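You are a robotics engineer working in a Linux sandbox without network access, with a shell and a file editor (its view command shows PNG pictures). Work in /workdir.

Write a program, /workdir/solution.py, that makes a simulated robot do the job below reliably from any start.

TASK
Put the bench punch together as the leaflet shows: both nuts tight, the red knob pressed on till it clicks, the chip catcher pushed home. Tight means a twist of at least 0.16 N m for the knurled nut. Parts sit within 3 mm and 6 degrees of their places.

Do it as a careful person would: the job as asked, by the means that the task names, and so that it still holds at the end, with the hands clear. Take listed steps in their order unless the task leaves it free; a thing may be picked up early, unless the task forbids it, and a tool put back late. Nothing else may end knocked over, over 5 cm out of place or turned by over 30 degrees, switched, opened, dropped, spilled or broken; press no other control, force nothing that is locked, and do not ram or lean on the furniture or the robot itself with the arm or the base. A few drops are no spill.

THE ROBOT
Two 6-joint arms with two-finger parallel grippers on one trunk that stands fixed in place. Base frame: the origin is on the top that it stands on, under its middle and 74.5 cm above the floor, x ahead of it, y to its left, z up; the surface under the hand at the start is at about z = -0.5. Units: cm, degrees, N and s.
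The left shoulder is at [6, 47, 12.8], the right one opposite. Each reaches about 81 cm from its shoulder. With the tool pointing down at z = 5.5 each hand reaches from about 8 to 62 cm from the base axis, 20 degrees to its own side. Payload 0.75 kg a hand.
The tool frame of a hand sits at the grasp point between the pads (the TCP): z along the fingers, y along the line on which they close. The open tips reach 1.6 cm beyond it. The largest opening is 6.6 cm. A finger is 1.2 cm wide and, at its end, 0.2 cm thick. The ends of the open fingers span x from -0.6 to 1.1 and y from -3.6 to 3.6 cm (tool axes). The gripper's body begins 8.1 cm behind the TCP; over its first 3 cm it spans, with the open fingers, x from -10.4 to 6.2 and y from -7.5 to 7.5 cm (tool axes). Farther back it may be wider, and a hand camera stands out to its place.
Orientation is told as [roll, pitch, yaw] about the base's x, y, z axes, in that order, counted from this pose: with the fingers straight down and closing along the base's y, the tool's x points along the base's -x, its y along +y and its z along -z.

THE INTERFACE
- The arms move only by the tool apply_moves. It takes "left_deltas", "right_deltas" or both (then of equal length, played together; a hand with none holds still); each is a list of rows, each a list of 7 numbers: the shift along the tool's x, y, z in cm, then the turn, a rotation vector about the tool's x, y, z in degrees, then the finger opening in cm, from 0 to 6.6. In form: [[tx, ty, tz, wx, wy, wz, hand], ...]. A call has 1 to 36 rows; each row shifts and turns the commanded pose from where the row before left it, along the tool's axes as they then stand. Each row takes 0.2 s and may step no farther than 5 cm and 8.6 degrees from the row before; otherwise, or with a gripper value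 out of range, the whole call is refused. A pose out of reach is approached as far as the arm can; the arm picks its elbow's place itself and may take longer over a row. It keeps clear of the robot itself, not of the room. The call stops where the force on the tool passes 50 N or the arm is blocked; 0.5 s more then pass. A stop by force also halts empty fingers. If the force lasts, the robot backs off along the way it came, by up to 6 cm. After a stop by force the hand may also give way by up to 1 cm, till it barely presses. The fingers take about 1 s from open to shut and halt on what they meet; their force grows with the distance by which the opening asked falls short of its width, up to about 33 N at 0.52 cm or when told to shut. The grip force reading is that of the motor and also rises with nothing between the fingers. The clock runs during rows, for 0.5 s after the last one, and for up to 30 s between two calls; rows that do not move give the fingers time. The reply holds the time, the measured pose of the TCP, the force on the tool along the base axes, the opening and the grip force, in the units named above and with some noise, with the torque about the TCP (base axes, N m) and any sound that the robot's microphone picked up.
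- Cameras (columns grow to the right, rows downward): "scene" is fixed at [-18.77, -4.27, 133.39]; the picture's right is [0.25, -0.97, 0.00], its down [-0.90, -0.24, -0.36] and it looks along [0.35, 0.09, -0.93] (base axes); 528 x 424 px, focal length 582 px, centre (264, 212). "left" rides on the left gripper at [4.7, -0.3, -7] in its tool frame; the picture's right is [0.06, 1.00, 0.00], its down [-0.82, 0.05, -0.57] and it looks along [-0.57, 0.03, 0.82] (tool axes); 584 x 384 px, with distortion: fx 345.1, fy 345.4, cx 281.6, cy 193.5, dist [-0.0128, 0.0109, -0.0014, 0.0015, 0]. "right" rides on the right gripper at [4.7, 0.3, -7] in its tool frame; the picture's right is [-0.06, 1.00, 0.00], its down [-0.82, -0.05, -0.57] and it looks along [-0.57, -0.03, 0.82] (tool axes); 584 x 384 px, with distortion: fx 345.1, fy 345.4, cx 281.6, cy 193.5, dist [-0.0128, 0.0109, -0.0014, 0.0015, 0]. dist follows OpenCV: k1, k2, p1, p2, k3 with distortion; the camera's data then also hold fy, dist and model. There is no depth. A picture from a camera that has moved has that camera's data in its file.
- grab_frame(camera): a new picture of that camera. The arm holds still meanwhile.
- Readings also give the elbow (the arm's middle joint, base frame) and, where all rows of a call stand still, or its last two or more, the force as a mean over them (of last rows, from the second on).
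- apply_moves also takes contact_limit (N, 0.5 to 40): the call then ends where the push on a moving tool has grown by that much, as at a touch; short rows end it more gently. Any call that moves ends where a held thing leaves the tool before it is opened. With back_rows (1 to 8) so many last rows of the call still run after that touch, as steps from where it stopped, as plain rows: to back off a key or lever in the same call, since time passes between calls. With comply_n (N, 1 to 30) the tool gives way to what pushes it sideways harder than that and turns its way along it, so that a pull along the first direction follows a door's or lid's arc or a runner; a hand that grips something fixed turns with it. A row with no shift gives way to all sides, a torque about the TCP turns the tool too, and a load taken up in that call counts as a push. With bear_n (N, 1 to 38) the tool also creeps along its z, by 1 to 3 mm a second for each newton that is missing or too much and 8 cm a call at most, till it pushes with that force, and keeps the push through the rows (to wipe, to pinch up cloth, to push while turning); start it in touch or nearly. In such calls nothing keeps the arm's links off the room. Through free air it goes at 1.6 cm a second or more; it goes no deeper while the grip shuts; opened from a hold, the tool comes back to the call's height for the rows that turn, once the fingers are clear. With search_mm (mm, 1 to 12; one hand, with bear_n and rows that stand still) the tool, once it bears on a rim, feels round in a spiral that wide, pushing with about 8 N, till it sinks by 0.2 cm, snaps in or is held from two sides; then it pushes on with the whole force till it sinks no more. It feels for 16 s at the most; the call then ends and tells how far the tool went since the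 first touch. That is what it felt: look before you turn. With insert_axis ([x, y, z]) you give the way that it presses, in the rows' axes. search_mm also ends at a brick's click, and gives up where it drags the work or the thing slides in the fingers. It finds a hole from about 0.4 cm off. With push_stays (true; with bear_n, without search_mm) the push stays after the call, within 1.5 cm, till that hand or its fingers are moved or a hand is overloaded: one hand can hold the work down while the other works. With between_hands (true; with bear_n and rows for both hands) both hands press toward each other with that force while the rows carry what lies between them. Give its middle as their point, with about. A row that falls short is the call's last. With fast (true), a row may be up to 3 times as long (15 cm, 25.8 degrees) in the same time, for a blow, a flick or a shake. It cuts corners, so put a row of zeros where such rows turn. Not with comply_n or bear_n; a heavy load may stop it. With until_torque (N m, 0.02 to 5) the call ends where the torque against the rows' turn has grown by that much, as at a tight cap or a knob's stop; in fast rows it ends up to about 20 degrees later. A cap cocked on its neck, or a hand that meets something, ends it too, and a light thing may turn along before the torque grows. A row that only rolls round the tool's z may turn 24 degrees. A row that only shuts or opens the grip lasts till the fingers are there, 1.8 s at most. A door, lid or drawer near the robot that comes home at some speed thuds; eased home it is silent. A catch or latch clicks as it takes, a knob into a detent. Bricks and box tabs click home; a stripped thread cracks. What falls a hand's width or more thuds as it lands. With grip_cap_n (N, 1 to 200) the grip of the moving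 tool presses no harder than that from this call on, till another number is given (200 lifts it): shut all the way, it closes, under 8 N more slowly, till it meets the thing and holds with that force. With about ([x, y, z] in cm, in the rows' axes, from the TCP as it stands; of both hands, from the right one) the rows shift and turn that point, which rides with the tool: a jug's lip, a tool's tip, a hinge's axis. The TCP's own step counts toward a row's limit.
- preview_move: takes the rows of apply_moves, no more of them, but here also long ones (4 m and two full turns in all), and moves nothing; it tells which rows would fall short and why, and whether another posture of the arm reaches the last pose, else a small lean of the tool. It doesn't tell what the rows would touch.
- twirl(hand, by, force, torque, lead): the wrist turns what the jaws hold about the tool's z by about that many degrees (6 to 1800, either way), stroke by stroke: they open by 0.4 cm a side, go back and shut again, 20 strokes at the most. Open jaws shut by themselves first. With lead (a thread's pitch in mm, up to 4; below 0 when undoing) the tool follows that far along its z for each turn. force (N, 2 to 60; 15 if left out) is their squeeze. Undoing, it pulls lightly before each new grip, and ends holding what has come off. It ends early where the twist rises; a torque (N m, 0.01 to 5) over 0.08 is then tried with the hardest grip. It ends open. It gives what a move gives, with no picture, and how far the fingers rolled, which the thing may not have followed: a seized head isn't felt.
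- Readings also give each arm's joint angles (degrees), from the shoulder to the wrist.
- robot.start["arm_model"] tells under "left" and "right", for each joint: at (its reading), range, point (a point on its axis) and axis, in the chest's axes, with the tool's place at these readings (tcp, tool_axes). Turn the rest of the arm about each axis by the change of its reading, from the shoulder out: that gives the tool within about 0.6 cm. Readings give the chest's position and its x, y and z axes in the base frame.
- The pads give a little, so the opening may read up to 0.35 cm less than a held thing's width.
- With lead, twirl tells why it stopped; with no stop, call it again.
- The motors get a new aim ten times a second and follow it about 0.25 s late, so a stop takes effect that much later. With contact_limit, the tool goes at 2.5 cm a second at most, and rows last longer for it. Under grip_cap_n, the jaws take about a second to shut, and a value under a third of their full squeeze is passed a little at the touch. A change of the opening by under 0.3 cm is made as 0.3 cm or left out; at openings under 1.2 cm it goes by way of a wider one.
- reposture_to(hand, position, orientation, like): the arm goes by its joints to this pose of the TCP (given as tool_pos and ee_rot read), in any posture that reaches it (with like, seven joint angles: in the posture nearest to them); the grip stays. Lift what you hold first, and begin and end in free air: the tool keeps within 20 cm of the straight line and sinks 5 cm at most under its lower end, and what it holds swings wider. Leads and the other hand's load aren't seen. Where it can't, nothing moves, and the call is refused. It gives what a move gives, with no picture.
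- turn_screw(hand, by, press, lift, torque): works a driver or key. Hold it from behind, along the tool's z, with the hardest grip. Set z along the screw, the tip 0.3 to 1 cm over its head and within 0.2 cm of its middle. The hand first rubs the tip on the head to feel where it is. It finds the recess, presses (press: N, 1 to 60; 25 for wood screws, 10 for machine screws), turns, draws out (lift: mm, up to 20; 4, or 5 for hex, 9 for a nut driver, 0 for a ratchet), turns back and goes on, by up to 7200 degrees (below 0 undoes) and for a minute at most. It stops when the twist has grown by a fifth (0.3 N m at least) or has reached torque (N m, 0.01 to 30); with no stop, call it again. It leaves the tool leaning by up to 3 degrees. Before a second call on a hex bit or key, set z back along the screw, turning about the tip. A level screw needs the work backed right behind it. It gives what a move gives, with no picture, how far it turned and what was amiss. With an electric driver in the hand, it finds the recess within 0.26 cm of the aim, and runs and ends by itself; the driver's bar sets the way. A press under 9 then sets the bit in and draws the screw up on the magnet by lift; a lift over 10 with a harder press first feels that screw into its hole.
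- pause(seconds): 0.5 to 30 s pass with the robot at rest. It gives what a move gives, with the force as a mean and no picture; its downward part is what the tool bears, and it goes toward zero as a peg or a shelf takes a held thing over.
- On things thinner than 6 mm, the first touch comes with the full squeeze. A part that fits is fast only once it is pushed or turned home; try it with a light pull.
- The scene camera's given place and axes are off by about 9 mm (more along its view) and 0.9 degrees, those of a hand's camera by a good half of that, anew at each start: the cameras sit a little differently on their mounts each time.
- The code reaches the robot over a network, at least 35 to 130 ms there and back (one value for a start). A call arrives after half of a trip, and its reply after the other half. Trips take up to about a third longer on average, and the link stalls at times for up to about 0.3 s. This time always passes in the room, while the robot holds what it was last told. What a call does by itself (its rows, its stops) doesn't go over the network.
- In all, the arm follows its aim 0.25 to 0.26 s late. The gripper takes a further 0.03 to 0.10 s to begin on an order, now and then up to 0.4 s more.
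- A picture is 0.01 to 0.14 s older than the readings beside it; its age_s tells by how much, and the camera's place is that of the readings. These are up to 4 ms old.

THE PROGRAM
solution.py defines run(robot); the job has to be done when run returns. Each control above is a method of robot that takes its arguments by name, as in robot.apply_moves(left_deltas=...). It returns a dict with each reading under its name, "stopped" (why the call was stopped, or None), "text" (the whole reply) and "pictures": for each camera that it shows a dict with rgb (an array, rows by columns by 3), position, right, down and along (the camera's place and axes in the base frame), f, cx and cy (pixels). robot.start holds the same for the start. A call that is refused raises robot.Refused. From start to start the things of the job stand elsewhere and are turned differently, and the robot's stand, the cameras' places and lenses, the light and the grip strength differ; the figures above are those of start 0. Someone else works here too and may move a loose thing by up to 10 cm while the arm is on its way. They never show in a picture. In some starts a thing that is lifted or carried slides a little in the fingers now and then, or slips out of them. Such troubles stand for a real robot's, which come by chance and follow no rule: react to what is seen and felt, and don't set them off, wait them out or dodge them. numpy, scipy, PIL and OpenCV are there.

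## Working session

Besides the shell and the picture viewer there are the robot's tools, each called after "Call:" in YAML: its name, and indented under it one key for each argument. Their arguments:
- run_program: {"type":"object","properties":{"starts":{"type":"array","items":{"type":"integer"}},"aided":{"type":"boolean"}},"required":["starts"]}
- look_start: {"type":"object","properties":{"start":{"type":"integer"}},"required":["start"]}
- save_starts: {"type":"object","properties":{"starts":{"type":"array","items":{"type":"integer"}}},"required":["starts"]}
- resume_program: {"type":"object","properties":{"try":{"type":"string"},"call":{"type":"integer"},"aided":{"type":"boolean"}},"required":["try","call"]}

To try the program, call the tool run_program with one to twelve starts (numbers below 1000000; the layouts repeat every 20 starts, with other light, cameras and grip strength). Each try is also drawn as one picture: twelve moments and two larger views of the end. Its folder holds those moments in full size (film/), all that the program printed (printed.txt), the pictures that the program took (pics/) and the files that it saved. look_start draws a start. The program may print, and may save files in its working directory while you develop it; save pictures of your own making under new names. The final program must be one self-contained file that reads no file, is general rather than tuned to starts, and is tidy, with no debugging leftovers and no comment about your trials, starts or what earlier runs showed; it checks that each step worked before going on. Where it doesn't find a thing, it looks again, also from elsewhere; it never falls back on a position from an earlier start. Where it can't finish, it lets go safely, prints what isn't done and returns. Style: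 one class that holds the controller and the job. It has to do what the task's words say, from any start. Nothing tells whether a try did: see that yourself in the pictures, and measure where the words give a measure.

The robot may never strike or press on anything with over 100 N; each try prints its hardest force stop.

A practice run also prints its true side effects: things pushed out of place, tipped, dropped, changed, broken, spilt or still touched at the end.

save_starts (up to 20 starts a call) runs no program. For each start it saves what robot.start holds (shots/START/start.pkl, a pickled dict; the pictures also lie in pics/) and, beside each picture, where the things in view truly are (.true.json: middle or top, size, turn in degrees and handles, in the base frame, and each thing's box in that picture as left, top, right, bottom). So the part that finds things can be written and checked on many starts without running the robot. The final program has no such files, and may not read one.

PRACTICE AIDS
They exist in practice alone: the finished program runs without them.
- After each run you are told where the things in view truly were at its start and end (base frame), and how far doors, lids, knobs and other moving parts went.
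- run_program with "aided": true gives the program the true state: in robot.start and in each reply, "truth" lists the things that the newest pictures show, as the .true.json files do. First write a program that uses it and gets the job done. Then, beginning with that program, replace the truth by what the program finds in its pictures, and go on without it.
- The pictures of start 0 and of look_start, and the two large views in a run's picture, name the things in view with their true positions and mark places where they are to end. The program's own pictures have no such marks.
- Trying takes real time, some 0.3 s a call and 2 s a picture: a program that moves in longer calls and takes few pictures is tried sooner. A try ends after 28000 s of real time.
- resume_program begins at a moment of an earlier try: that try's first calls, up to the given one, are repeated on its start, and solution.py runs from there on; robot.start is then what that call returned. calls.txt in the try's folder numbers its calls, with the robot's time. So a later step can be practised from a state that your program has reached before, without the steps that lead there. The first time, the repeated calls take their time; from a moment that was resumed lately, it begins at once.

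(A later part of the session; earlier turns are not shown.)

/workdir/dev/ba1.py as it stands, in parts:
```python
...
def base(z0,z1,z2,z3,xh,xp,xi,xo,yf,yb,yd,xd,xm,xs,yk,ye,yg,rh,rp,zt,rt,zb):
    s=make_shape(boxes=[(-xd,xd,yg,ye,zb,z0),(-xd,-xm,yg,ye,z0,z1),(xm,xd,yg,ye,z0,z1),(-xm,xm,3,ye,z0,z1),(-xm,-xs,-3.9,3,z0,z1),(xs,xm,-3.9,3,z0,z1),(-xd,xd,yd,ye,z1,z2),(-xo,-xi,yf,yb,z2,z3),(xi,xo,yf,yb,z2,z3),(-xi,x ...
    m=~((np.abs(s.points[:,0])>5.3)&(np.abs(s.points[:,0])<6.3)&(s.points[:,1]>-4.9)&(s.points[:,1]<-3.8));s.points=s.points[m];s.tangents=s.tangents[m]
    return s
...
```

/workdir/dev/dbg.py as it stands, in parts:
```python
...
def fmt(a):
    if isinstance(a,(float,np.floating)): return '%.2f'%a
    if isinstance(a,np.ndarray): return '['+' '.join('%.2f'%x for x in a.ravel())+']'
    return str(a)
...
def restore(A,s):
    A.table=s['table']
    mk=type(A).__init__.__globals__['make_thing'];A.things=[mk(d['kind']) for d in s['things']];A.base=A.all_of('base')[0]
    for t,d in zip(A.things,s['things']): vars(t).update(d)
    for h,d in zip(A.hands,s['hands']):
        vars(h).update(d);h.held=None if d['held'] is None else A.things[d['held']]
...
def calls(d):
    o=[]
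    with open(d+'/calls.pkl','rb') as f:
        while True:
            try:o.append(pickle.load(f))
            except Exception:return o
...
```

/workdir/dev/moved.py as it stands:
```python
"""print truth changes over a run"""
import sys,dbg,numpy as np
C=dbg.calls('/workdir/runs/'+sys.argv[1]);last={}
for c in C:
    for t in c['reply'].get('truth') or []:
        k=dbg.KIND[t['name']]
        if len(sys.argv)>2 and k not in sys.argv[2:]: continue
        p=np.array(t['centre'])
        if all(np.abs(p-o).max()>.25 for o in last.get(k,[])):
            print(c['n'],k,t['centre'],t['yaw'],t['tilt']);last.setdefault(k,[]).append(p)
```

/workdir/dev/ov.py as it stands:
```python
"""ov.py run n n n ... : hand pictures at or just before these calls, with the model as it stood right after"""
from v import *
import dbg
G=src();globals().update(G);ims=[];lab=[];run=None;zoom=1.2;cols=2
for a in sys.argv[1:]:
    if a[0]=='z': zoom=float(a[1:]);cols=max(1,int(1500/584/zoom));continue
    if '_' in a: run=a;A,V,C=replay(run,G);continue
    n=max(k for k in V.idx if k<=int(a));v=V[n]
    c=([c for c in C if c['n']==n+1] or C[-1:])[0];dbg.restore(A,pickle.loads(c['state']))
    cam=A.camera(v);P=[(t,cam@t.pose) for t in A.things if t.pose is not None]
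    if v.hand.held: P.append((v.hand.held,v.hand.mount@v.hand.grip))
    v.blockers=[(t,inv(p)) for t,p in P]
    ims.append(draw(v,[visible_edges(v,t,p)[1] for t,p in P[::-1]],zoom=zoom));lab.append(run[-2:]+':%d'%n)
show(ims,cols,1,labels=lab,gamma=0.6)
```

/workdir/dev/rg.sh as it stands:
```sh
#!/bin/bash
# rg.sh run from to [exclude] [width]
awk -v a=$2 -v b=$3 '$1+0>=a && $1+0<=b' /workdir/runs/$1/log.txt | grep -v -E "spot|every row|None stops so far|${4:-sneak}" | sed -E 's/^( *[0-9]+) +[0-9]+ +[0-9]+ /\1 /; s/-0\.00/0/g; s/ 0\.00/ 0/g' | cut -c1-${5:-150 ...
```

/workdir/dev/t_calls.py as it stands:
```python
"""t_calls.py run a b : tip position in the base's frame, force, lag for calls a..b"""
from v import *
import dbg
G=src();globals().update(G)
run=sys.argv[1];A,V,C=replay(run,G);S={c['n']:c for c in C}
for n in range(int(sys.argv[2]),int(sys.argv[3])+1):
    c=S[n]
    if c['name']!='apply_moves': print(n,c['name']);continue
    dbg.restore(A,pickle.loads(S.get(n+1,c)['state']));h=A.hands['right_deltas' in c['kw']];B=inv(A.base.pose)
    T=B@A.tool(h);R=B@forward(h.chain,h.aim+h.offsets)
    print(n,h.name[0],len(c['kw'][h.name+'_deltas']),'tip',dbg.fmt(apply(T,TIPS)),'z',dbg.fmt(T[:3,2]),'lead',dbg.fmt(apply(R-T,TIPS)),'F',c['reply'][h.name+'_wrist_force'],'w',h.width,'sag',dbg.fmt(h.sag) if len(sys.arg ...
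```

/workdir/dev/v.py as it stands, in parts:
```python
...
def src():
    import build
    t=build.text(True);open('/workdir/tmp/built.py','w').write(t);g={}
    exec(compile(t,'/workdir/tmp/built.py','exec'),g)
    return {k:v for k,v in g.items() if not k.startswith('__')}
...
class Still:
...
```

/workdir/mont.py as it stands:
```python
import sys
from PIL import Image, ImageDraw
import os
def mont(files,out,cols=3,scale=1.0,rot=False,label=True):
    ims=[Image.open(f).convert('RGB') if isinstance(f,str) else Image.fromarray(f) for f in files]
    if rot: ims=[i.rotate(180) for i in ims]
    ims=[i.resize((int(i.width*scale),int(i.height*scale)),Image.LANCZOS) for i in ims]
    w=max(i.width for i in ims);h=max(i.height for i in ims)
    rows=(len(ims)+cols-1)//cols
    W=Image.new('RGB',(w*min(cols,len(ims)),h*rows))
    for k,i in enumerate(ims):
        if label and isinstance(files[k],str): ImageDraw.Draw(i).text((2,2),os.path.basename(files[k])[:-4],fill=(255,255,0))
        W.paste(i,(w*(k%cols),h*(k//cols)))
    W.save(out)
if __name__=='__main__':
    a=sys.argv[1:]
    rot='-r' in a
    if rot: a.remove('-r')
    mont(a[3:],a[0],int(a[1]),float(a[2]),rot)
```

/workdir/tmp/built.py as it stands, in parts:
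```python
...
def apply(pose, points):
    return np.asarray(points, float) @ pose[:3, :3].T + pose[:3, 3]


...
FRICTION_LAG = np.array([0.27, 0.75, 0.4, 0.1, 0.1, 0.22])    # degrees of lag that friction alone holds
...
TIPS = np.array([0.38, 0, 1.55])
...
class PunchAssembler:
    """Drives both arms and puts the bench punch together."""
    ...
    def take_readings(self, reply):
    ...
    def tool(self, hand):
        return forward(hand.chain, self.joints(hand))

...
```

View /workdir/tmp/a.png

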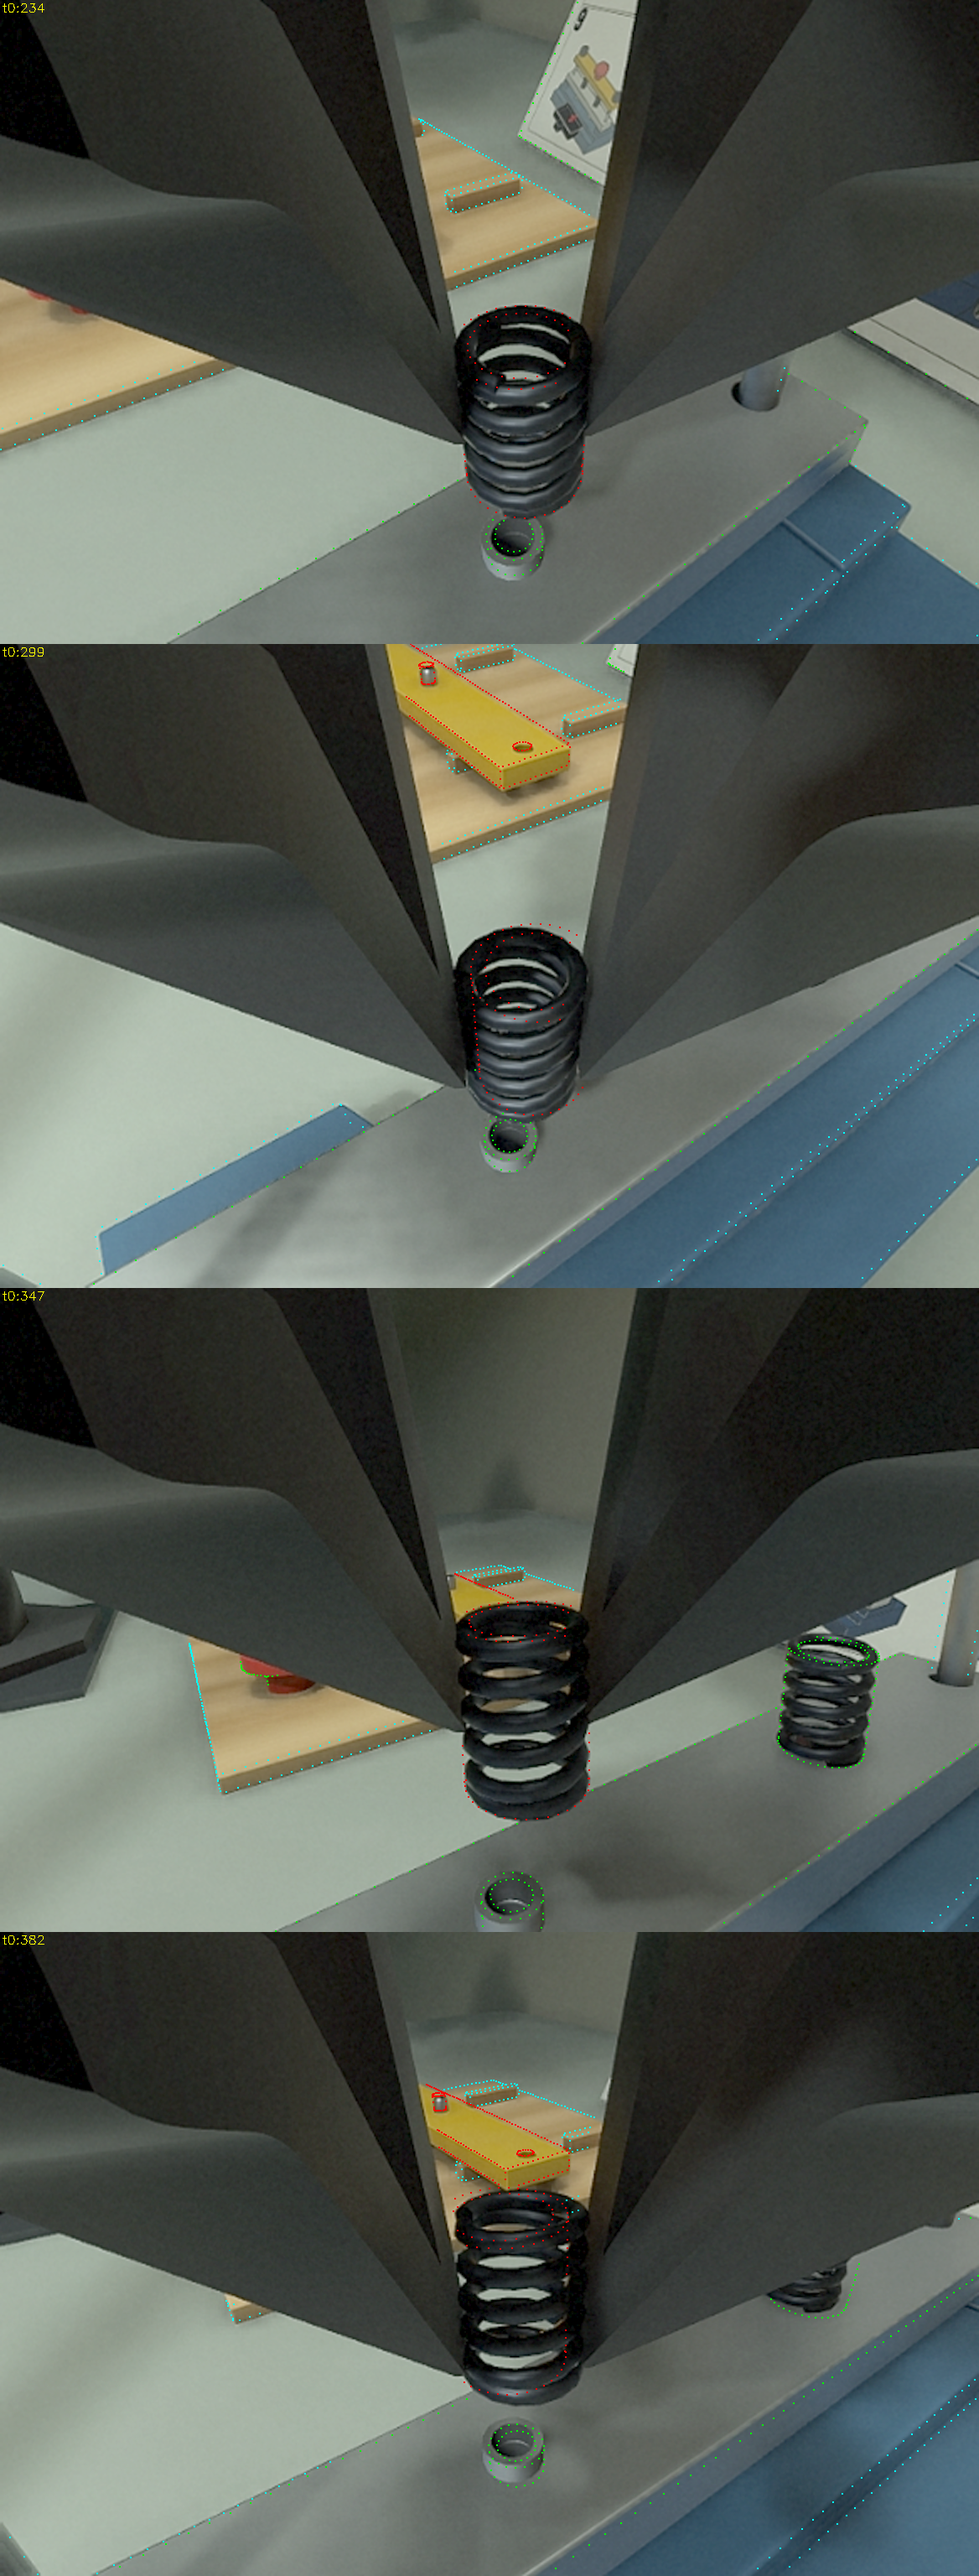

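```bash
cd /workdir && for s in 0 1 7 9; do echo == $s; grep -E "hover|DONE|bound" runs/030_start$s/log.txt | awk '{if($4=="hover")printf "h%s ",$5; else if($4=="bound") printf "B "; else printf "%s | ",$6}'; echo; done; dev/rg.sh 030_start1 452 520 "twist|bear"; cd dev; python3 t_calls.py 030_start1 500 518 | cut -c1-130
```

```text
== 0
h0 h1 h2 h3 bush | h0 bush | h0 guide | spring | spring | h0 pin | h0 pin | h0 h1 B bar | h0 nut | h0 nut | h0 knob | catcher | 
== 1
h0 bush | h0 h1 h2 bush | h0 h1 guide | spring | spring | h0 pin | h0 pin | h0 B bar | h0 
== 7
h0 bush | h0 bush | h0 B guide | spring | spring | h0 h1 pin | h0 pin | h0 B B bar | h0 nut | h0 nut | h0 knob | catcher | 
== 9
h0 bush | h0 bush | h0 B guide | spring | spring | h0 pin | 
 452   base 0.84 605.77 True [0 0.02 -0.01 0.10 -0.08 0]
 452   trace 87:0.1 87:0.1 87:0.1 87:0.1 87:0.1
 452 confirm bar 0.93 86.94 0.12 [0.02 -0.10 0.04 0.53 -0.16 0.07] TRUE [0.06 -0.08 10.60]t0 y-33 base [0.42 0.33 0.05]
 452 DONE 7 bar
 457 inspect nut 2 nut 0.90 16.94 tilt 0.38 [16.94 -20.25 -0.23] [-0.07 0.02 -0.03]
 457 plan nut 1.24 r0:1.5 r0:1.0 [17.42 6.77]
 459   before grip 0.94 118.83 [0.00 -0.04 0 0 0.01 0]
 463     sneak 3 [0.06 0.06 0.09] [0.10 -0.02 -0.20 -0.07 -0.21 -0.15]
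 464   gripped nut 2.50 2.64
 466   in hand nut 0.78 64.02 True [-0.01 -0.07 0 -0.11 -0.31 0.04]
 468   in hand nut 0.98 80.32 True [0 0 -0.01 0 0.16 0]
 468   base 0.61 72.24 True [0.08 0.06 0.05 0.30 0.33 -0.13]
 472     sneak 3 [-0.19 -0.18 -0.06] [0.11 0.59 1.20 0.11 0.44 0.18]
 472   hover 0 [0.18 0.20 0.34]
 473   down 0.42 [0.14 0.03 1.14]
 474   down 0.02 [0.17 -0.07 0.75]
 475   in hand nut 0.97 79.79 True [-0.01 0 0.02 -0.90 -0.11 0]
 475   base 0.89 74.98 True [-0.03 -0.08 0.08 0.11 0.27 0.07]
 475   seen [0.12 -0.09 -0.51] TRUE [-10.26 -0.17 12.20]t0 y-168 base [0.39 0.37 0.05]
 479   in hand nut 0.84 66.37 True [-0.06 0.02 0.10 0.22 -1.20 -0.02]
 479   stroke [0.08 -0.02 0.61] TRUE [-10.26 -0.17 12.10]t0 y-62 base [0.39 0.37 0.05]
 481   back [0.07 0.39 -0.76] 0.06
 486     sneak 3 [-0.08 0 0.08] [0.04 0.22 0.24 0.10 0.16 0.34]
 492   in hand nut 0.87 73.40 True [-0.03 0.03 0.09 -0.27 0.34 -0.01]
 492   stroke [0.05 -0.01 0.52] TRUE [-10.26 -0.17 12.00]t0 y-27 base [0.39 0.37 0.05]
 494   back [0.10 0.16 -0.28] 0.08
 498     sneak 3 [-0.08 -0.10 0.06] [0.08 1.03 1.76 0.06 1.23 -0.33]
 504   in hand nut 0.87 73.86 True [-0.01 -0.05 0.12 -0.04 -0.05 0.01]
 504   stroke [0.09 0.01 0.40] TRUE [-10.18 -0.11 11.90]t0 y6 base [0.29 0.27 0.05]
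 506   back [0.07 -0.11 0.41] 0.04
 512 TROUBLE 8 the right hand met something
 516 TROUBLE 8 the nut has slipped
 518 TROUBLE 8 the nut has slipped
 520 TROUBLE 8 the nut has slipped
500 r 6 tip [-10.25 0.09 11.95] z [-0.00 0.01 -1.00] lead [0.32 -0.50 -0.73] F [0.6, 3.1, 9.7] w 2.58 sag 
501 r 36 tip [-10.34 0.02 11.80] z [0.00 0.00 -1.00] lead [0.40 -0.43 -0.58] F [1.5, 7.8, 10.9] w 2.58 sag 
502 r 1 tip [-10.33 0.03 11.79] z [0.00 -0.00 -1.00] lead [0.39 -0.10 0.92] F [1.3, 5.5, 12.2] w 2.58 sag 
503 r 6 tip [-10.31 0.03 11.80] z [0.01 -0.01 -1.00] lead [0.38 -0.10 0.91] F [-2.7, -11.7, 0.1] w 2.58 sag 
504 grab_frame
505 r 2 tip [-10.42 0.01 11.95] z [0.00 -0.01 -1.00] lead [0.67 0.01 0.75] F [-1.4, -9.0, -3.5] w 4.18 sag 
506 r 15 tip [-10.17 0.23 12.12] z [0.00 -0.00 -1.00] lead [1.01 0.18 0.27] F [-1.4, -6.9, -1.7] w 4.18 sag 
507 r 4 tip [-9.90 0.33 12.16] z [0.01 -0.00 -1.00] lead [0.15 -0.28 -0.28] F [-3.3, -13.5, -3.4] w 4.18 sag 
508 r 6 tip [-9.98 0.25 11.62] z [0.01 -0.01 -1.00] lead [0.05 -0.13 1.90] F [-2.8, -14.6, -2.5] w 4.18 sag 
509 r 6 tip [-10.17 0.44 12.05] z [-0.00 0.01 -1.00] lead [0.07 -0.39 1.47] F [3.6, 14.4, 1.1] w 4.18 sag 
510 r 6 tip [-10.16 0.37 12.05] z [0.00 0.01 -1.00] lead [-0.07 -0.36 1.47] F [1.2, 3.4, -1.8] w 4.18 sag 
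511 r 6 tip [-10.44 0.28 12.55] z [-0.01 0.01 -1.00] lead [0.10 -0.24 0.82] F [-1.3, -7.4, -4.6] w 4.18 sag 
512 r 2 tip [-10.52 0.27 13.10] z [-0.01 0.01 -1.00] lead [0.14 -0.13 4.22] F [-2.5, -11.3, -3.0] w 4.18 sag 
513 r 12 tip [-10.61 0.37 17.01] z [-0.01 0.00 -1.00] lead [10.67 -31.19 -14.88] F [-1.6, -12.1, -3.9] w 4.18 sag 
514 r 36 tip [-0.79 -28.17 20.81] z [-0.01 0.04 -1.00] lead [0.85 -2.65 -18.67] F [1.6, 4.2, 2.2] w 4.18 sag 
515 r 19 tip [-0.02 -30.14 2.21] z [-0.01 0.03 -1.00] lead [0.09 -0.68 -0.08] F [0.2, 0.2, 3.0] w 4.18 sag 
516 grab_frame
517 r 3 tip [-0.95 -28.59 3.04] z [-0.00 0.01 -1.00] lead [-0.32 -0.34 0.28] F [-0.1, -5.3, -0.5] w 4.18 sag 
518 grab_frame
```

```bash
cd /workdir/dev && cat > t_fric.py <<'E'
from v import *
import dbg,glob
G=src();globals().update(G);ALL={}
for d in sorted(sum((glob.glob('/workdir/runs/'+g) for g in sys.argv[1:]),[])):
    C=dbg.calls(d);A=PunchAssembler(Still(C[0]['reply']));R=[[],[]]
    for c,nx in zip(C[1:],C[2:]):
        if c['name']!='apply_moves' or not c['state']: continue
        i=int('right_deltas' in c['kw']);a=pickle.loads(c['state'])['hands'][i];b=pickle.loads(nx['state'])['hands'][i]
        free=not np.allclose(a['sag'],b['sag'])
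        R[i].append(dict(n=c['n'],free=free,aim=a['aim'],play=a['play'],before=a['read'],read=b['read'],sag=a['sag'],rows=len(c['kw'][A.hands[i].name+'_deltas']),held=a['held'] is not None))
    for i in (0,1):
        ALL[d[-11:],i]=R[i]
        P=[(p,q) for p,q in zip(R[i],R[i][1:]) if p['free'] and q['free'] and abs(p['read']-q['read']).max()<7]
        if len(P)<10: continue
        dl=np.array([(q['aim']-q['read'])-(p['aim']-p['read']) for p,q in P]);dp=np.array([(q['play']-p['play'])/FRICTION_LAG for p,q in P])
        f=(dl*dp).sum(0)/(dp*dp).sum(0)
        print(d[-11:],i,len(P),'f',dbg.fmt(f),'rms now',dbg.fmt((dl-dp*FRICTION_LAG).std(0)),'best',dbg.fmt((dl-dp*f).std(0)))
pickle.dump(ALL,open('/workdir/tmp/fric.pkl','wb'))
E
python3 t_fric.py '030*' '013*'
```

```text
013_start20 1 21 f [0.26 0.72 0.46 0.14 0.05 0.34] rms now [0.08 0.15 0.34 0.16 0.34 0.30] best [0.08 0.15 0.34 0.15 0.34 0.27]
013_start21 0 15 f [0.28 0.75 0.48 0.18 0.12 0.31] rms now [0.06 0.18 0.22 0.14 0.20 0.26] best [0.06 0.18 0.20 0.11 0.20 0.23]
013_start21 1 92 f [0.28 0.61 0.45 0.09 0.10 0.27] rms now [0.11 0.22 0.22 0.27 0.26 0.31] best [0.11 0.17 0.21 0.27 0.26 0.31]
013_start27 0 10 f [0.22 0.67 0.51 0.15 0.21 0.33] rms now [0.07 0.07 0.18 0.21 0.18 0.16] best [0.05 0.05 0.11 0.20 0.15 0.11]
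013_start27 1 20 f [0.27 0.73 0.23 0.10 0.03 0.22] rms now [0.09 0.23 0.42 0.14 0.28 0.20] best [0.09 0.23 0.39 0.14 0.27 0.20]
013_start33 1 33 f [0.22 0.80 0.39 0.11 0.07 0.32] rms now [0.13 0.20 0.30 0.15 0.31 0.26] best [0.11 0.20 0.30 0.15 0.31 0.23]
013_start35 0 72 f [0.24 0.70 0.45 0.09 0.11 0.30] rms now [0.16 0.28 0.39 0.25 0.34 0.35] best [0.16 0.27 0.39 0.25 0.34 0.34]
013_start35 1 118 f [0.31 0.74 0.38 0.11 0.11 0.31] rms now [0.11 0.24 0.40 0.25 0.32 0.35] best [0.10 0.23 0.40 0.25 0.32 0.33]
/030_start0 0 92 f [0.26 0.71 0.51 0.10 0.13 0.22] rms now [0.10 0.25 0.36 0.16 0.30 0.26] best [0.10 0.25 0.34 0.16 0.29 0.26]
/030_start0 1 191 f [0.27 0.77 0.46 0.12 0.09 0.29] rms now [0.09 0.20 0.40 0.30 0.35 0.37] best [0.09 0.20 0.40 0.30 0.35 0.36]
/030_start1 0 25 f [0.26 0.78 0.44 0.17 0.10 0.40] rms now [0.09 0.22 0.42 0.14 0.37 0.30] best [0.09 0.22 0.42 0.11 0.37 0.21]
/030_start1 1 146 f [0.28 0.63 0.34 0.09 0.07 0.28] rms now [0.12 0.30 0.30 0.35 0.32 0.43] best [0.12 0.26 0.30 0.35 0.32 0.43]
/030_start7 0 86 f [0.28 0.72 0.38 0.11 0.10 0.26] rms now [0.11 0.36 0.33 0.23 0.54 0.34] best [0.11 0.36 0.33 0.23 0.54 0.34]
/030_start7 1 240 f [0.31 0.77 0.46 0.10 0.12 0.26] rms now [0.11 0.19 0.29 0.23 0.28 0.26] best [0.10 0.19 0.29 0.23 0.28 0.25]
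/030_start9 0 11 f [0.21 0.91 0.43 0.04 -0.00 0.31] rms now [0.11 0.22 0.30 0.13 0.29 0.17] best [0.10 0.18 0.30 0.10 0.28 0.12]
/030_start9 1 98 f [0.27 0.71 0.50 0.10 0.09 0.29] rms now [0.10 0.18 0.30 0.20 0.29 0.28] best [0.10 0.17 0.28 0.20 0.29 0.27]
```

```bash
cd /workdir/dev && cat > t_j.py <<'E'
"""t_j.py run a b : joints, lag, sag, play"""
from v import *
import dbg
G=src();globals().update(G)
C=dbg.calls('/workdir/runs/'+sys.argv[1]);A=PunchAssembler(Still(C[0].get('first') or C[0]['reply']));S={c['n']:c for c in C}
for n in range(int(sys.argv[2]),int(sys.argv[3])+1):
    c=S[n]
    if c['name']!='apply_moves': continue
    dbg.restore(A,pickle.loads(c['state']));A.take_readings(c['reply']);h=A.hands['right_deltas' in c['kw']]
    print(n,len(c['kw'][h.name+'_deltas']),'q',dbg.fmt(h.read),'lag',dbg.fmt((h.aim-h.read)[:5]),'sag',dbg.fmt(h.sag[:3]),'play',dbg.fmt(h.play[:3]),'z %.2f'%apply(inv(A.base.pose)@A.tool(h),TIPS)[2],'STOP' if c['reply']['stopped'] else '')
E
python3 t_j.py 030_start1 467 512
```

```text
467 30 q [78.59 46.59 32.75 0.43 98.50 -98.54] lag [-0.18 -2.04 3.53 0.54 -1.65] sag [-0.37 -0.69 0.48] play [0.27 0.75 -0.40] z 13.98 
469 4 q [78.03 43.71 38.09 0.47 95.25 -98.91] lag [-0.86 -3.58 3.99 0.72 -1.84] sag [-0.45 -2.79 3.93] play [-0.27 -0.75 0.40] z 14.00 
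470 6 q [77.89 43.20 39.33 0.81 94.25 -98.92] lag [-0.71 -3.36 3.89 0.65 -2.08] sag [-0.59 -2.83 3.59] play [-0.27 -0.75 0.40] z 13.83 
471 6 q [78.22 43.30 40.53 0.83 92.65 -98.40] lag [-0.25 -3.46 3.82 0.74 -1.76] sag [-0.44 -2.61 3.49] play [0.27 -0.75 0.40] z 13.11 
472 6 q [78.33 42.51 42.47 1.16 91.85 -97.98] lag [-0.36 -2.87 2.62 0.63 -1.32] sag [-0.52 -2.71 3.42] play [0.27 -0.75 0.40] z 12.86 
473 16 q [78.31 41.68 44.78 1.19 89.36 -97.94] lag [-0.33 -2.25 2.88 0.59 -1.19] sag [-0.63 -2.12 2.22] play [0.27 -0.75 0.40] z 12.44 
474 7 q [78.35 41.19 46.42 1.17 87.60 -97.92] lag [-0.40 -2.48 3.31 0.64 -1.79] sag [-0.63 -2.12 2.22] play [0.25 -0.75 0.40] z 12.05 
476 6 q [78.34 40.74 47.28 1.23 86.79 -97.95] lag [-0.62 -0.36 2.13 0.51 -0.37] sag [-0.63 -2.12 2.22] play [0.02 0.75 0.08] z 12.03 
477 29 q [78.42 41.34 46.55 1.01 87.36 159.64] lag [-0.69 -0.96 2.86 0.72 -0.93] sag [-0.63 -2.12 2.22] play [0.02 0.75 0.08] z 11.85 
478 6 q [78.46 41.30 46.64 0.89 87.28 159.99] lag [-0.67 -2.07 2.14 0.65 -1.14] sag [-0.63 -2.12 2.22] play [0.08 -0.41 -0.40] z 11.85 
480 2 q [78.47 41.28 46.63 1.05 87.15 159.99] lag [-0.68 -2.06 2.14 0.49 -1.01] sag [-0.63 -2.12 2.22] play [0.08 -0.41 -0.40] z 11.87 
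481 15 q [78.46 41.31 47.16 1.01 86.90 -167.43] lag [-0.67 -2.09 1.61 0.53 -0.76] sag [-0.76 -1.65 2.54] play [0.08 -0.41 -0.40] z 11.56 
482 4 q [77.69 44.31 41.17 0.76 92.73 -168.48] lag [-0.68 -1.28 1.67 0.38 -0.68] sag [-0.76 -1.65 2.54] play [-0.27 0.75 -0.40] z 11.81 
483 6 q [78.33 43.82 41.68 0.72 92.10 -168.15] lag [-0.31 -2.90 2.29 0.73 -0.83] sag [-0.41 -2.03 2.07] play [0.27 -0.75 0.40] z 12.01 
484 6 q [78.35 43.75 41.84 1.11 91.93 -168.12] lag [-0.33 -3.12 2.60 0.67 -1.19] sag [-0.58 -2.15 1.89] play [0.27 -0.75 0.40] z 11.99 
485 6 q [78.40 43.40 42.27 1.28 91.38 -167.28] lag [-0.37 -3.11 2.92 0.57 -1.38] sag [-0.60 -2.37 2.20] play [0.27 -0.75 0.40] z 12.11 
486 6 q [78.40 43.19 42.82 1.28 91.03 -167.19] lag [-0.37 -2.90 2.68 0.57 -1.22] sag [-0.64 -2.36 2.52] play [0.27 -0.75 0.40] z 12.02 
487 2 q [78.31 43.14 42.96 1.28 90.95 -167.28] lag [-0.28 -2.85 2.54 0.57 -1.14] sag [-0.64 -2.36 2.52] play [0.27 -0.75 0.40] z 12.00 
488 6 q [78.33 43.01 43.22 1.26 90.72 -167.27] lag [-0.57 -0.66 2.64 0.49 -0.79] sag [-0.55 -2.10 2.14] play [0.00 0.75 0.40] z 11.99 
489 36 q [78.28 42.99 43.51 1.13 90.46 150.73] lag [-0.52 -0.64 2.35 0.62 -0.52] sag [-0.55 -2.10 2.14] play [0.00 0.75 0.40] z 11.85 
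490 1 q [78.30 43.03 43.45 1.13 90.53 159.44] lag [-0.54 -0.67 2.41 0.63 -0.59] sag [-0.55 -2.10 2.14] play [0.00 0.75 0.40] z 11.85 
491 6 q [78.34 42.95 43.60 1.02 90.42 159.68] lag [-0.59 -2.02 1.99 0.57 -0.93] sag [-0.55 -2.10 2.14] play [-0.01 -0.68 0.13] z 11.85 
493 2 q [78.36 43.00 44.06 1.24 89.88 159.69] lag [-0.61 -2.07 1.54 0.35 -0.39] sag [-0.55 -2.10 2.14] play [-0.01 -0.68 0.13] z 11.56 
494 15 q [78.36 42.97 43.84 1.00 89.88 -167.26] lag [-0.61 -2.05 1.75 0.60 -0.39] sag [-0.60 -1.40 1.40] play [-0.01 -0.68 0.13] z 11.70 
495 4 q [78.01 45.00 39.12 1.51 93.82 -167.89] lag [-0.88 -1.79 2.92 0.74 -1.41] sag [-0.60 -1.40 1.40] play [-0.27 0.75 -0.40] z 12.21 
496 6 q [78.02 43.94 41.70 1.48 92.20 -167.93] lag [-0.23 -3.59 3.84 0.53 -1.90] sag [-0.61 -2.54 3.32] play [0.27 -0.75 0.40] z 11.88 
497 6 q [78.23 42.98 43.35 1.35 90.92 -167.75] lag [-0.21 -3.12 2.95 0.48 -1.49] sag [-0.50 -2.84 3.44] play [0.27 -0.75 0.40] z 11.94 
498 6 q [78.40 42.31 44.66 1.11 89.72 -167.62] lag [-0.29 -2.45 1.65 0.54 -0.29] sag [-0.48 -2.37 2.55] play [0.27 -0.75 0.40] z 11.91 
499 2 q [78.43 42.05 45.03 1.09 89.60 -167.29] lag [-0.33 -2.19 1.28 0.56 -0.17] sag [-0.56 -1.70 1.25] play [0.27 -0.75 0.40] z 11.96 
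500 6 q [78.39 42.14 44.89 1.22 89.73 -167.33] lag [-0.55 -0.22 1.78 0.55 -0.16] sag [-0.60 -1.44 0.88] play [0.00 0.75 0.40] z 11.95 
501 36 q [78.31 42.75 44.03 1.00 90.44 150.45] lag [-0.47 -0.83 2.63 0.77 -0.88] sag [-0.60 -1.44 0.88] play [0.00 0.75 0.40] z 11.80 
502 1 q [78.30 42.80 43.97 1.12 90.55 159.34] lag [-0.46 -0.88 2.70 0.65 -0.99] sag [-0.60 -1.44 0.88] play [0.00 0.75 0.40] z 11.79 
503 6 q [78.31 43.31 43.02 1.07 91.40 159.25] lag [-0.60 -1.95 1.82 0.70 -0.92] sag [-0.60 -1.44 0.88] play [-0.13 0.19 -0.40] z 11.80 
505 2 q [78.35 43.23 42.86 1.24 91.49 159.30] lag [-0.64 -1.87 1.98 0.54 -1.00] sag [-0.60 -1.44 0.88] play [-0.13 0.19 -0.40] z 11.95 
506 15 q [78.28 43.20 42.60 1.15 91.49 -167.60] lag [-0.58 -1.84 2.24 0.63 -1.00] sag [-0.51 -2.06 2.38] play [-0.13 0.19 -0.40] z 12.12 
507 4 q [78.11 43.45 42.09 0.81 91.95 -168.27] lag [-0.85 -1.01 1.40 0.26 -0.68] sag [-0.51 -2.06 2.38] play [-0.27 0.75 -0.40] z 12.16 
508 6 q [78.27 43.89 42.30 0.71 91.83 -168.12] lag [-0.40 -1.46 2.18 0.63 -1.13] sag [-0.58 -1.76 1.80] play [0.27 0.75 0.40] z 11.62 
509 6 q [78.27 42.86 43.38 0.98 90.28 -167.65] lag [-0.37 -2.47 1.70 0.71 -0.40] sag [-0.67 -2.21 1.78] play [0.27 -0.75 0.40] z 12.05 
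510 6 q [78.32 42.88 43.34 0.91 90.50 -167.49] lag [-0.33 -2.49 1.74 0.98 -0.62] sag [-0.64 -1.72 1.30] play [0.27 -0.75 0.40] z 12.05 
511 6 q [78.39 42.91 42.33 1.50 91.36 -167.49] lag [-0.35 -2.52 2.75 0.65 -1.48] sag [-0.60 -1.74 1.34] play [0.27 -0.75 0.40] z 12.55 
512 2 q [78.43 43.13 40.87 1.60 92.57 -167.41] lag [-0.28 -1.34 1.93 0.52 -0.90] sag [-0.51 -2.06 2.38] play [0.27 0.65 -0.40] z 13.10 
```

```bash
cd /workdir && dev/rg.sh 030_start0 674 740 "twist|bear|sneak|trace|base 0" | head -24; echo; dev/rg.sh 030_start7 502 1180 "twist|bear|sneak|trace|base 0" 170 | awk '/preview/{n++; if(n%60!=1) next} {print}' | head -60; echo;  dev/rg.sh 030_start7 1482 1510 "twist|trace|base 0"
```

```text
 674 confirm nut 0.89 16.58 0.09 [0.05 0.03 0.07 -0.23 0 0] TRUE [-10.23 -0.04 11.40]t0 y-123 base [-0.32 0.14 0.01]
 674 DONE 8 nut
 679 inspect nut 2 nut 0.83 15.46 tilt 49.50 [32.17 -12.10 0.21] [-0.02 0 -0.07]
 685 plan nut 5.17 r29:2.4 r20:2.1 l0:1.8 l0:0.1 [12.65 5.39]
 687   before grip 0.99 82.84 [0.04 -0.02 0.01 0 0 0]
 692   gripped nut 2.42 2.64
 694   in hand nut 0.96 66.00 True [-0.02 0 0.02 -0.12 1.69 -0.02]
 698   in hand nut 0.99 70.00 True [0.01 0 0.16 -0.16 0.37 -0.03]
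 708 inspect nut 2 nut 0.96 18.84 tilt 0.55 [12.93 6.10 -0.63] [-0.09 0.04 -0.11]
 711 plan nut 1.25 r0:1.8 r0:0.7 [20.85 5.30]
 711 TROUBLE 9 no clear way for the right arm
 717 inspect nut 2 nut 0.93 17.61 tilt 0.80 [12.94 6.08 -0.58] [0.01 -0.02 0.05]
 717 plan nut 1.13 r0:1.7 r0:0.7 [20.82 5.25]
 719   before grip 0.78 97.83 [0.02 0 0.01 -0.02 -0.02 0]
 724   gripped nut 2.57 2.64
 726   in hand nut 0.95 79.64 True [-0.04 -0.08 0.05 -0.30 -0.25 0.05]
 728   in hand nut 0.96 80.93 True [-0.01 0 0.01 -0.16 -0.03 0]
 733   hover 0 [-0.06 0.08 0.54]
 734   down 0.42 [0.05 0.07 0.96]
 735   down 0.02 [0.10 0.04 0.72]
 736   in hand nut 0.90 75.37 True [0 0 0 -0.33 0.69 0]
 736   seen [0.08 0.05 -0.48] TRUE [-10.23 -0.03 11.40]t0 y-123 [10.12 -0.07 12.20]t0 y132 base [-0.26 0.17 0.01]
 740   in hand nut 0.82 67.44 True [-0.01 0.08 0.05 0.04 0.51 -0.06]
 740   stroke [0.04 -0.01 0.69] TRUE [-10.23 -0.03 11.40]t0 y-123 [10.12 -0.07 12.10]t0 y-76 base [-0.26 0.17 0.01]

 502 confirm bar 0.82 75.60 0.07 [-0.05 0.01 0.03 -1.01 -0.05 0.15] TRUE [0.01 0.10 10.50]t0 y8 base [-0.16 -0.04 0.11]
 502 DONE 7 bar
 507 inspect nut 2 nut 0.87 15.91 tilt 0.87 [25.53 -14.62 0.12] [-0.04 -0.12 -0.05]
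 517 plan nut 4.01 r2:1.6 r2:1.6 l0:1.7 l0:0.4 [11.00 7.95]
 519   before grip 0.90 115.13 [-0.02 0.01 0.01 0 0.02 0]
 524   gripped nut 2.60 2.64
 526   in hand nut 0.91 78.19 True [-0.03 0.04 0.02 -0.12 -0.14 -0.03]
 528   in hand nut 0.75 63.34 True [0.00 0 0 -0.13 -0.23 0]
 538 inspect nut 2 nut 0.86 15.52 tilt 0.21 [11.05 8.03 -0.79] [0.02 -0.04 -0.05]
 567   >> preview_move None right hand would fall short: row 4, 5 (row 4: the arm would meet the robot's body; short by 0.5 cm and 5.0 degrees; another posture of the arm
 596 plan nut 28.26 r0:1.7 r0:1.6 r40:3.0 r40:3.3 l7:5.6 l7:14.4 [15.00 -22.00]
 599   before grip 0.81 102.93 [0.00 0 0 0.02 0.01 0]
 604   gripped nut 2.60 2.64
 606   in hand nut 0.78 65.71 True [-0.03 0.01 0.01 -0.02 -0.05 0]
 608   in hand nut 0.78 65.59 True [0 0 0.01 0.20 -0.06 0]
 616 inspect nut 2 nut 0.75 11.96 tilt 0.14 [15.03 -22.06 -0.66] [0.00 -0.03 0.04]
 620 plan nut 3.89 r2:1.5 r2:1.5 l0:1.7 l0:0.4 [11.01 7.95]
 622   before grip 0.84 106.48 [0.03 -0.01 0.01 0.03 0.02 0]
 627   gripped nut 2.60 2.64
 629   in hand nut 0.80 68.26 True [-0.08 0.14 0.04 0.26 0.13 -0.05]
 631   in hand nut 0.71 60.30 True [0.00 0 -0.01 0.09 0.05 0]
 642 inspect nut 2 nut 0.88 15.93 tilt 0.72 [11.07 7.84 -0.79] [0.00 -0.15 0]
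 719 plan nut 38.39 r0:1.7 r0:1.6 r40:3.0 r40:3.3 l9:4.8 l9:25.3 [15.00 -22.00]
 721   before grip 0.78 99.03 [-0.01 0.03 0 0 0.01 0]
 726   gripped nut 2.48 2.64
 728   in hand nut 0.86 69.62 True [-0.03 0.15 0.01 0.16 0.75 -0.08]
 730   in hand nut 0.81 65.99 True [0 0 0 0.31 0.28 0]
 738 inspect nut 2 nut 0.75 11.86 tilt 0.55 [15.05 -21.99 -0.69] [-0.02 -0.04 -0.01]
 741 plan nut 3.89 r1:1.5 r2:1.5 l0:1.7 l0:0.4 [11.01 7.95]
 743   before grip 0.79 100.41 [-0.02 -0.02 0 0.01 -0.01 0]
 748   gripped nut 2.46 2.64
 750   in hand nut 0.84 67.08 True [-0.02 -0.01 0.01 0.29 -0.37 0]
 752   in hand nut 0.73 58.06 True [0.00 0 0 0.37 -0.03 0]
 762 inspect nut 2 nut 0.88 16.10 tilt 0.57 [11.15 7.93 -0.86] [0.04 -0.03 -0.19]
 900 plan nut 27.51 r0:1.9 r0:1.6 r40:3.0 r40:3.3 l7:4.6 l7:14.4 [15.00 -22.00]
 902   before grip 0.89 112.21 [-0.01 0 0 0.02 -0.02 0]
 907   gripped nut 2.60 2.64
 909   in hand nut 0.77 65.02 True [0.00 -0.02 -0.01 0.29 -1.18 0.02]
 911   in hand nut 0.86 72.32 True [0 0 0 0.07 0 0]
 919 inspect nut 2 nut 0.80 13.58 tilt 0.98 [15.04 -22.09 -0.63] [-0.03 -0.08 0.09]
 922 plan nut 3.89 r1:1.5 r2:1.5 l0:1.7 l0:0.4 [11.01 7.95]
 924   before grip 0.88 111.83 [-0.01 0.01 0.01 0.03 0 0]
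 929   gripped nut 2.60 2.64
 931   in hand nut 0.87 75.52 True [-0.05 0.06 0.07 0.32 -0.67 -0.05]
 933   in hand nut 0.77 66.65 True [0 0 0 0.36 0.03 0]
 943 inspect nut 2 nut 0.88 16.10 tilt 0.58 [11.18 8.02 -0.78] [0.06 -0.08 0]
 996 plan nut 37.97 r0:1.7 r0:1.6 r40:3.0 r40:3.3 l9:4.4 l9:25.3 [15.00 -22.00]
 999   before grip 0.80 101.01 [0.03 0.03 0 -0.01 0.01 0]
1004   gripped nut 2.60 2.64
1006   in hand nut 0.82 70.64 True [-0.02 -0.12 0 0.04 0.48 0.10]
1008   in hand nut 0.84 72.59 True [0.00 0 -0.01 0.17 0.49 0]
1016 inspect nut 2 nut 0.82 14.33 tilt 0.40 [15.05 -22.08 -0.73] [-0.01 -0.08 -0.01]
1021 plan nut 3.91 r2:1.5 r2:1.5 l0:1.7 l0:0.4 [11.03 7.96]
1023   before grip 0.80 102.06 [-0.04 0.02 0 0 -0.01 0]
1028   gripped nut 2.60 2.64
1030   in hand nut 0.86 72.54 True [0 -0.07 -0.03 -0.02 -0.39 0.03]
1032   in hand nut 0.78 65.32 True [0.00 0 0 0.20 -0.24 0]
1043 inspect nut 2 nut 0.86 15.54 tilt 0.23 [11.05 7.93 -0.78] [-0.03 -0.02 -0.09]
1094 plan nut 37.75 r0:1.7 r0:1.6 r40:3.0 r40:3.3 l9:4.2 l9:25.3 [15.00 -22.00]
1097   before grip 0.81 103.31 [0.01 0.01 0.01 0 0.01 0]

1482 confirm knob 0.58 10.32 0.08 [-0.10 -0.02 0.05 -0.20 1.27 0] TRUE [0.00 0 12.00]t0 y60 base [-0.19 -0.04 0.11]
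1482 DONE 10 knob
1487 inspect catcher 2 catcher 0.64 50.84 tilt 1.96 [20.30 38.01 0.02] [0 0.06 -0.05]
1489 plan catcher 4.36 l1:1.5 l0:1.5 l19:1.7 l19:1.0 [9.00 17.25]
1491   before grip 0.57 114.50 [-0.02 -0.02 0 -0.04 0 -0.25]
1496 TROUBLE 11 the left hand met something
1502 inspect catcher 2 catcher 0.71 56.53 tilt 0.06 [20.26 37.94 0] [-0.04 -0.07 -0.02]
1504 plan catcher 5.49 l9:2.5 l9:1.5 l19:1.7 l19:1.0 [9.00 17.06]
1506   before grip 0.71 116.38 [0.02 0.06 0.01 -0.03 0.14 -0.60]
1510     sneak 3 [-0.08 0 0.02] [0.08 0.11 -0.07 0.08 -0.28 -0.02]
```

```bash
cd /workdir && awk '$1+0>=332 && $1+0<=610' runs/030_start9/log.txt | grep -v -E "every row|sneak" | cut -c1-5,16-140 | head -70; cd dev; python3 moved.py 030_start9 pin nut | head -30
```

```text
 332    base 0.65 558.19 True [0.07 0.04 0.05 0.02 -0.28 0.44]
 332    trace 13:0.1 13:0.1 14:0.1 13:0.1 13:0.1
 332  confirm pin 0.85 13.19 0.12 [0.01 -0.10 -0.01 0.48 -0.07 -0.00] TRUE [-3.88 -0.20 7.10]t0 y7 [-6.56 5.61 0.60]t81 y76 base [
 332  DONE 5 pin
 340  inspect pin 4 bush 0.55 5.42 tilt 50.87 [37.52 -11.30 -0.53] [2.21 -0.90 0.66]
 350  spot 3.33 [39.00 -12.50] ('pin', 14, 0.56)
 358  inspect pin 4 pin 0.49 7.04 tilt 82.87 [35.36 -10.07 -0.59] [0.02 0.41 0.38]
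 362  inspect nut 2 nut 0.80 15.98 tilt 43.73 [20.13 -21.96 -0.36] [-0.06 0.10 -0.12]
 379    >> preview_move None right hand would fall short: row 4, 5 (row 4: the arm would meet the robot's body; short by 2.1 cm an
 384  plan nut 2.56 r23:2.0 r20:1.8 [13.18 -21.32]
 387    before grip 0.89 75.04 [-0.05 0.02 0.00 0.00 0.00 0.00]
 392    gripped nut 2.41 2.64
 394    in hand nut 0.82 63.86 True [-0.04 -0.01 0.00 0.21 0.36 0.03]
 396    in hand nut 0.79 59.89 True [0.00 0.00 0.00 0.33 -0.35 0.05]
 404  inspect nut 2 nut 0.88 16.43 tilt 0.55 [13.10 -21.98 -0.88] [0.05 -0.01 -0.00]
 410  inspect pin 3 spring 0.72 14.46 tilt 59.30 [37.01 -11.38 -0.27] [1.65 -1.31 0.33]
 505  TROUBLE 6 no pin was found
 507    base 0.68 444.45 True [0.05 -0.04 0.07 -0.22 0.02 0.11]
 511    base 0.68 955.76 True [-0.04 0.00 0.05 0.09 -0.27 -0.06]
 511    trace 17:0.1 15:0.1 15:0.1 10:0.1 10:0.1
 511  confirm spring 0.78 17.15 0.14 [0.06 -0.09 0.10 -0.63 -0.02 0.00] TRUE [-3.93 -0.00 7.20]t180 y45 [4.15 -0.04 7.20]t0 y115 b
 606  TROUBLE 6 no pin was found
 608    base 0.68 450.07 True [0.03 -0.01 0.07 -0.21 0.03 0.05]
0 pin [29.5, -22.7, 2.2] -9.0 0
0 pin [38.6, -8.5, -0.3] 19.0 81
0 nut [20.1, -21.8, 0.1] -28.0 44
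0 nut [21.6, -28.0, 0.6] 82.0 0
71 pin [37.6, -10.9, -0.3] 75.0 81
310 pin [29.3, -22.9, 6.3] -9.0 0
312 pin [36.7, -4.9, 11.0] 6.0 0
314 pin [37.0, -5.0, 11.2] 5.0 1
316 pin [36.4, -5.0, 9.9] 6.0 1
318 pin [36.7, -4.5, 9.3] 6.0 1
319 pin [37.1, -4.8, 9.6] 5.0 1
320 pin [36.8, -4.9, 8.8] 6.0 1
321 pin [36.6, -4.9, 8.2] 6.0 0
322 pin [36.3, -4.9, 7.8] 6.0 0
323 pin [36.5, -4.8, 7.3] 6.0 0
324 pin [36.5, -4.6, 6.8] 7.0 0
326 pin [36.5, -4.6, 6.2] 7.0 0
393 nut [20.0, -22.1, 4.2] -29.0 43
395 nut [13.1, -21.7, 2.2] 54.0 0
397 nut [13.5, -21.8, 0.3] 53.0 1
398 nut [13.5, -21.9, -0.2] 53.0 1
```

```bash
cd /workdir && dev/rg.sh 030_start9 55 76; cd dev; python3 ov.py z0.85 030_start9 334 336 338 340 352 354 356 358 410; python3 t_calls.py 030_start7 1490 1497 | cut -c1-120;  python3 t_j.py 030_start7 1490 1497
```

```text
  62 flat parts board 0.79 [244.56 6.26 -166.38 -2.92 -120.53 -127.59] [33.90 -26.84 -1.13]
  62 flat bar 0.83 [140.58 -73.86 -64.35 -16.69 -52.68 4.06] [34.54 25.73 1.06]
  62 flat catcher 0.62 [102.93 102.56 30.10 42.22 100.92 30.80] [23.97 26.93 -0.11]
  62 flat bar board 0.68 [67.57 -6.09 69.91 93.08 -25.89 -87.54] [32.31 25.65 -0.94]
  62 flat guide 0.66 [95.45 -96.95 -42.59 -18.76 -41.44 -52.19] [41.93 25.92 0.79]
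  62 bench [1.02 -0.54 0.27 -4.21 -0.81 1.62] [-0.07 0.40 -0.14 -1.67 2.09 -1.67] -1.01 [32.95 -1.37] 179.71
  65   before grip 0.81 199.96 [-0.01 0.01 -0.02 -0.07 0.02 0.07]
  70   gripped base 1.69 1.61
  70 draw 2.81 [0.50 3.00 0 0 0 -18.00] right
  73   bear [0.00 0 0] [-2.50 -4.80 -6.30] [0.00 0 0]
1490 l 29 tip [5.59 -38.15 4.77] z [0.01 -0.01 -1.00] lead [0.27 0.09 -0.06] F [2.8, -3.5, 0.8] w 3.5 sag 
1491 grab_frame
1492 l 4 tip [6.20 -38.19 3.13] z [0.04 -0.03 -1.00] lead [0.18 -0.01 -0.77] F [1.8, 0.7, 3.6] w 3.5 sag 
1493 l 6 tip [5.98 -38.28 2.57] z [0.03 -0.03 -1.00] lead [0.37 0.07 -0.93] F [-0.9, -0.9, 1.9] w 3.5 sag 
1494 l 6 tip [5.99 -38.29 2.51] z [0.03 -0.03 -1.00] lead [0.36 -0.01 -1.95] F [0.8, -1.4, 2.9] w 3.5 sag 
1495 l 6 tip [5.99 -38.29 2.51] z [0.03 -0.03 -1.00] lead [-0.09 0.44 1.78] F [0.6, -1.5, 4.2] w 3.5 sag 
1496 l 3 tip [5.91 -38.23 5.61] z [0.03 -0.03 -1.00] lead [-7.64 30.44 8.03] F [-0.3, -0.6, -3.5] w 3.5 sag 
1497 l 21 tip [-1.88 -8.21 14.52] z [-0.34 -0.04 -0.94] lead [0.15 0.41 -0.89] F [-3.3, 7.5, -2.4] w 6.6 sag 
1490 29 q [-33.76 -33.08 154.06 3.51 58.88 -2.07] lag [-0.19 -0.21 0.26 -0.62 0.04] sag [0.27 -0.68 -0.32] play [0.27 -0.75 0.40] z 4.77 
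1492 4 q [-34.90 -29.01 155.56 3.15 55.69 -1.78] lag [-0.72 0.20 0.31 -0.78 0.09] sag [-0.46 0.54 -0.14] play [-0.27 0.75 0.40] z 3.13 
1493 6 q [-34.39 -28.41 156.50 3.48 53.37 -2.37] lag [-0.55 0.21 0.41 -0.65 -0.22] sag [-0.45 -0.55 -0.09] play [0.27 0.75 0.40] z 2.57 
1494 6 q [-34.41 -28.31 156.58 3.49 53.19 -2.31] lag [-0.52 1.51 1.23 -0.56 -2.55] sag [-0.82 -0.54 0.01] play [0.27 0.75 0.40] z 2.51 
1495 6 q [-34.41 -28.31 156.58 3.49 53.19 -2.31] lag [-0.52 3.74 2.59 -0.34 -6.35] sag [-0.79 0.76 0.83] play [0.27 0.75 0.40] z 2.51 
1496 3 q [-34.35 -32.92 152.19 3.46 62.81 -2.14] lag [-0.33 1.66 1.94 -0.60 -4.72] sag [-0.46 0.54 -0.14] play [0.22 -0.75 -0.40] z 5.61 
1497 21 q [-68.31 12.27 90.61 23.64 74.90 53.15] lag [-0.21 0.12 1.55 0.04 -2.90] sag [-0.55 2.41 2.34] play [-0.27 0.75 -0.40] z 14.52 
```

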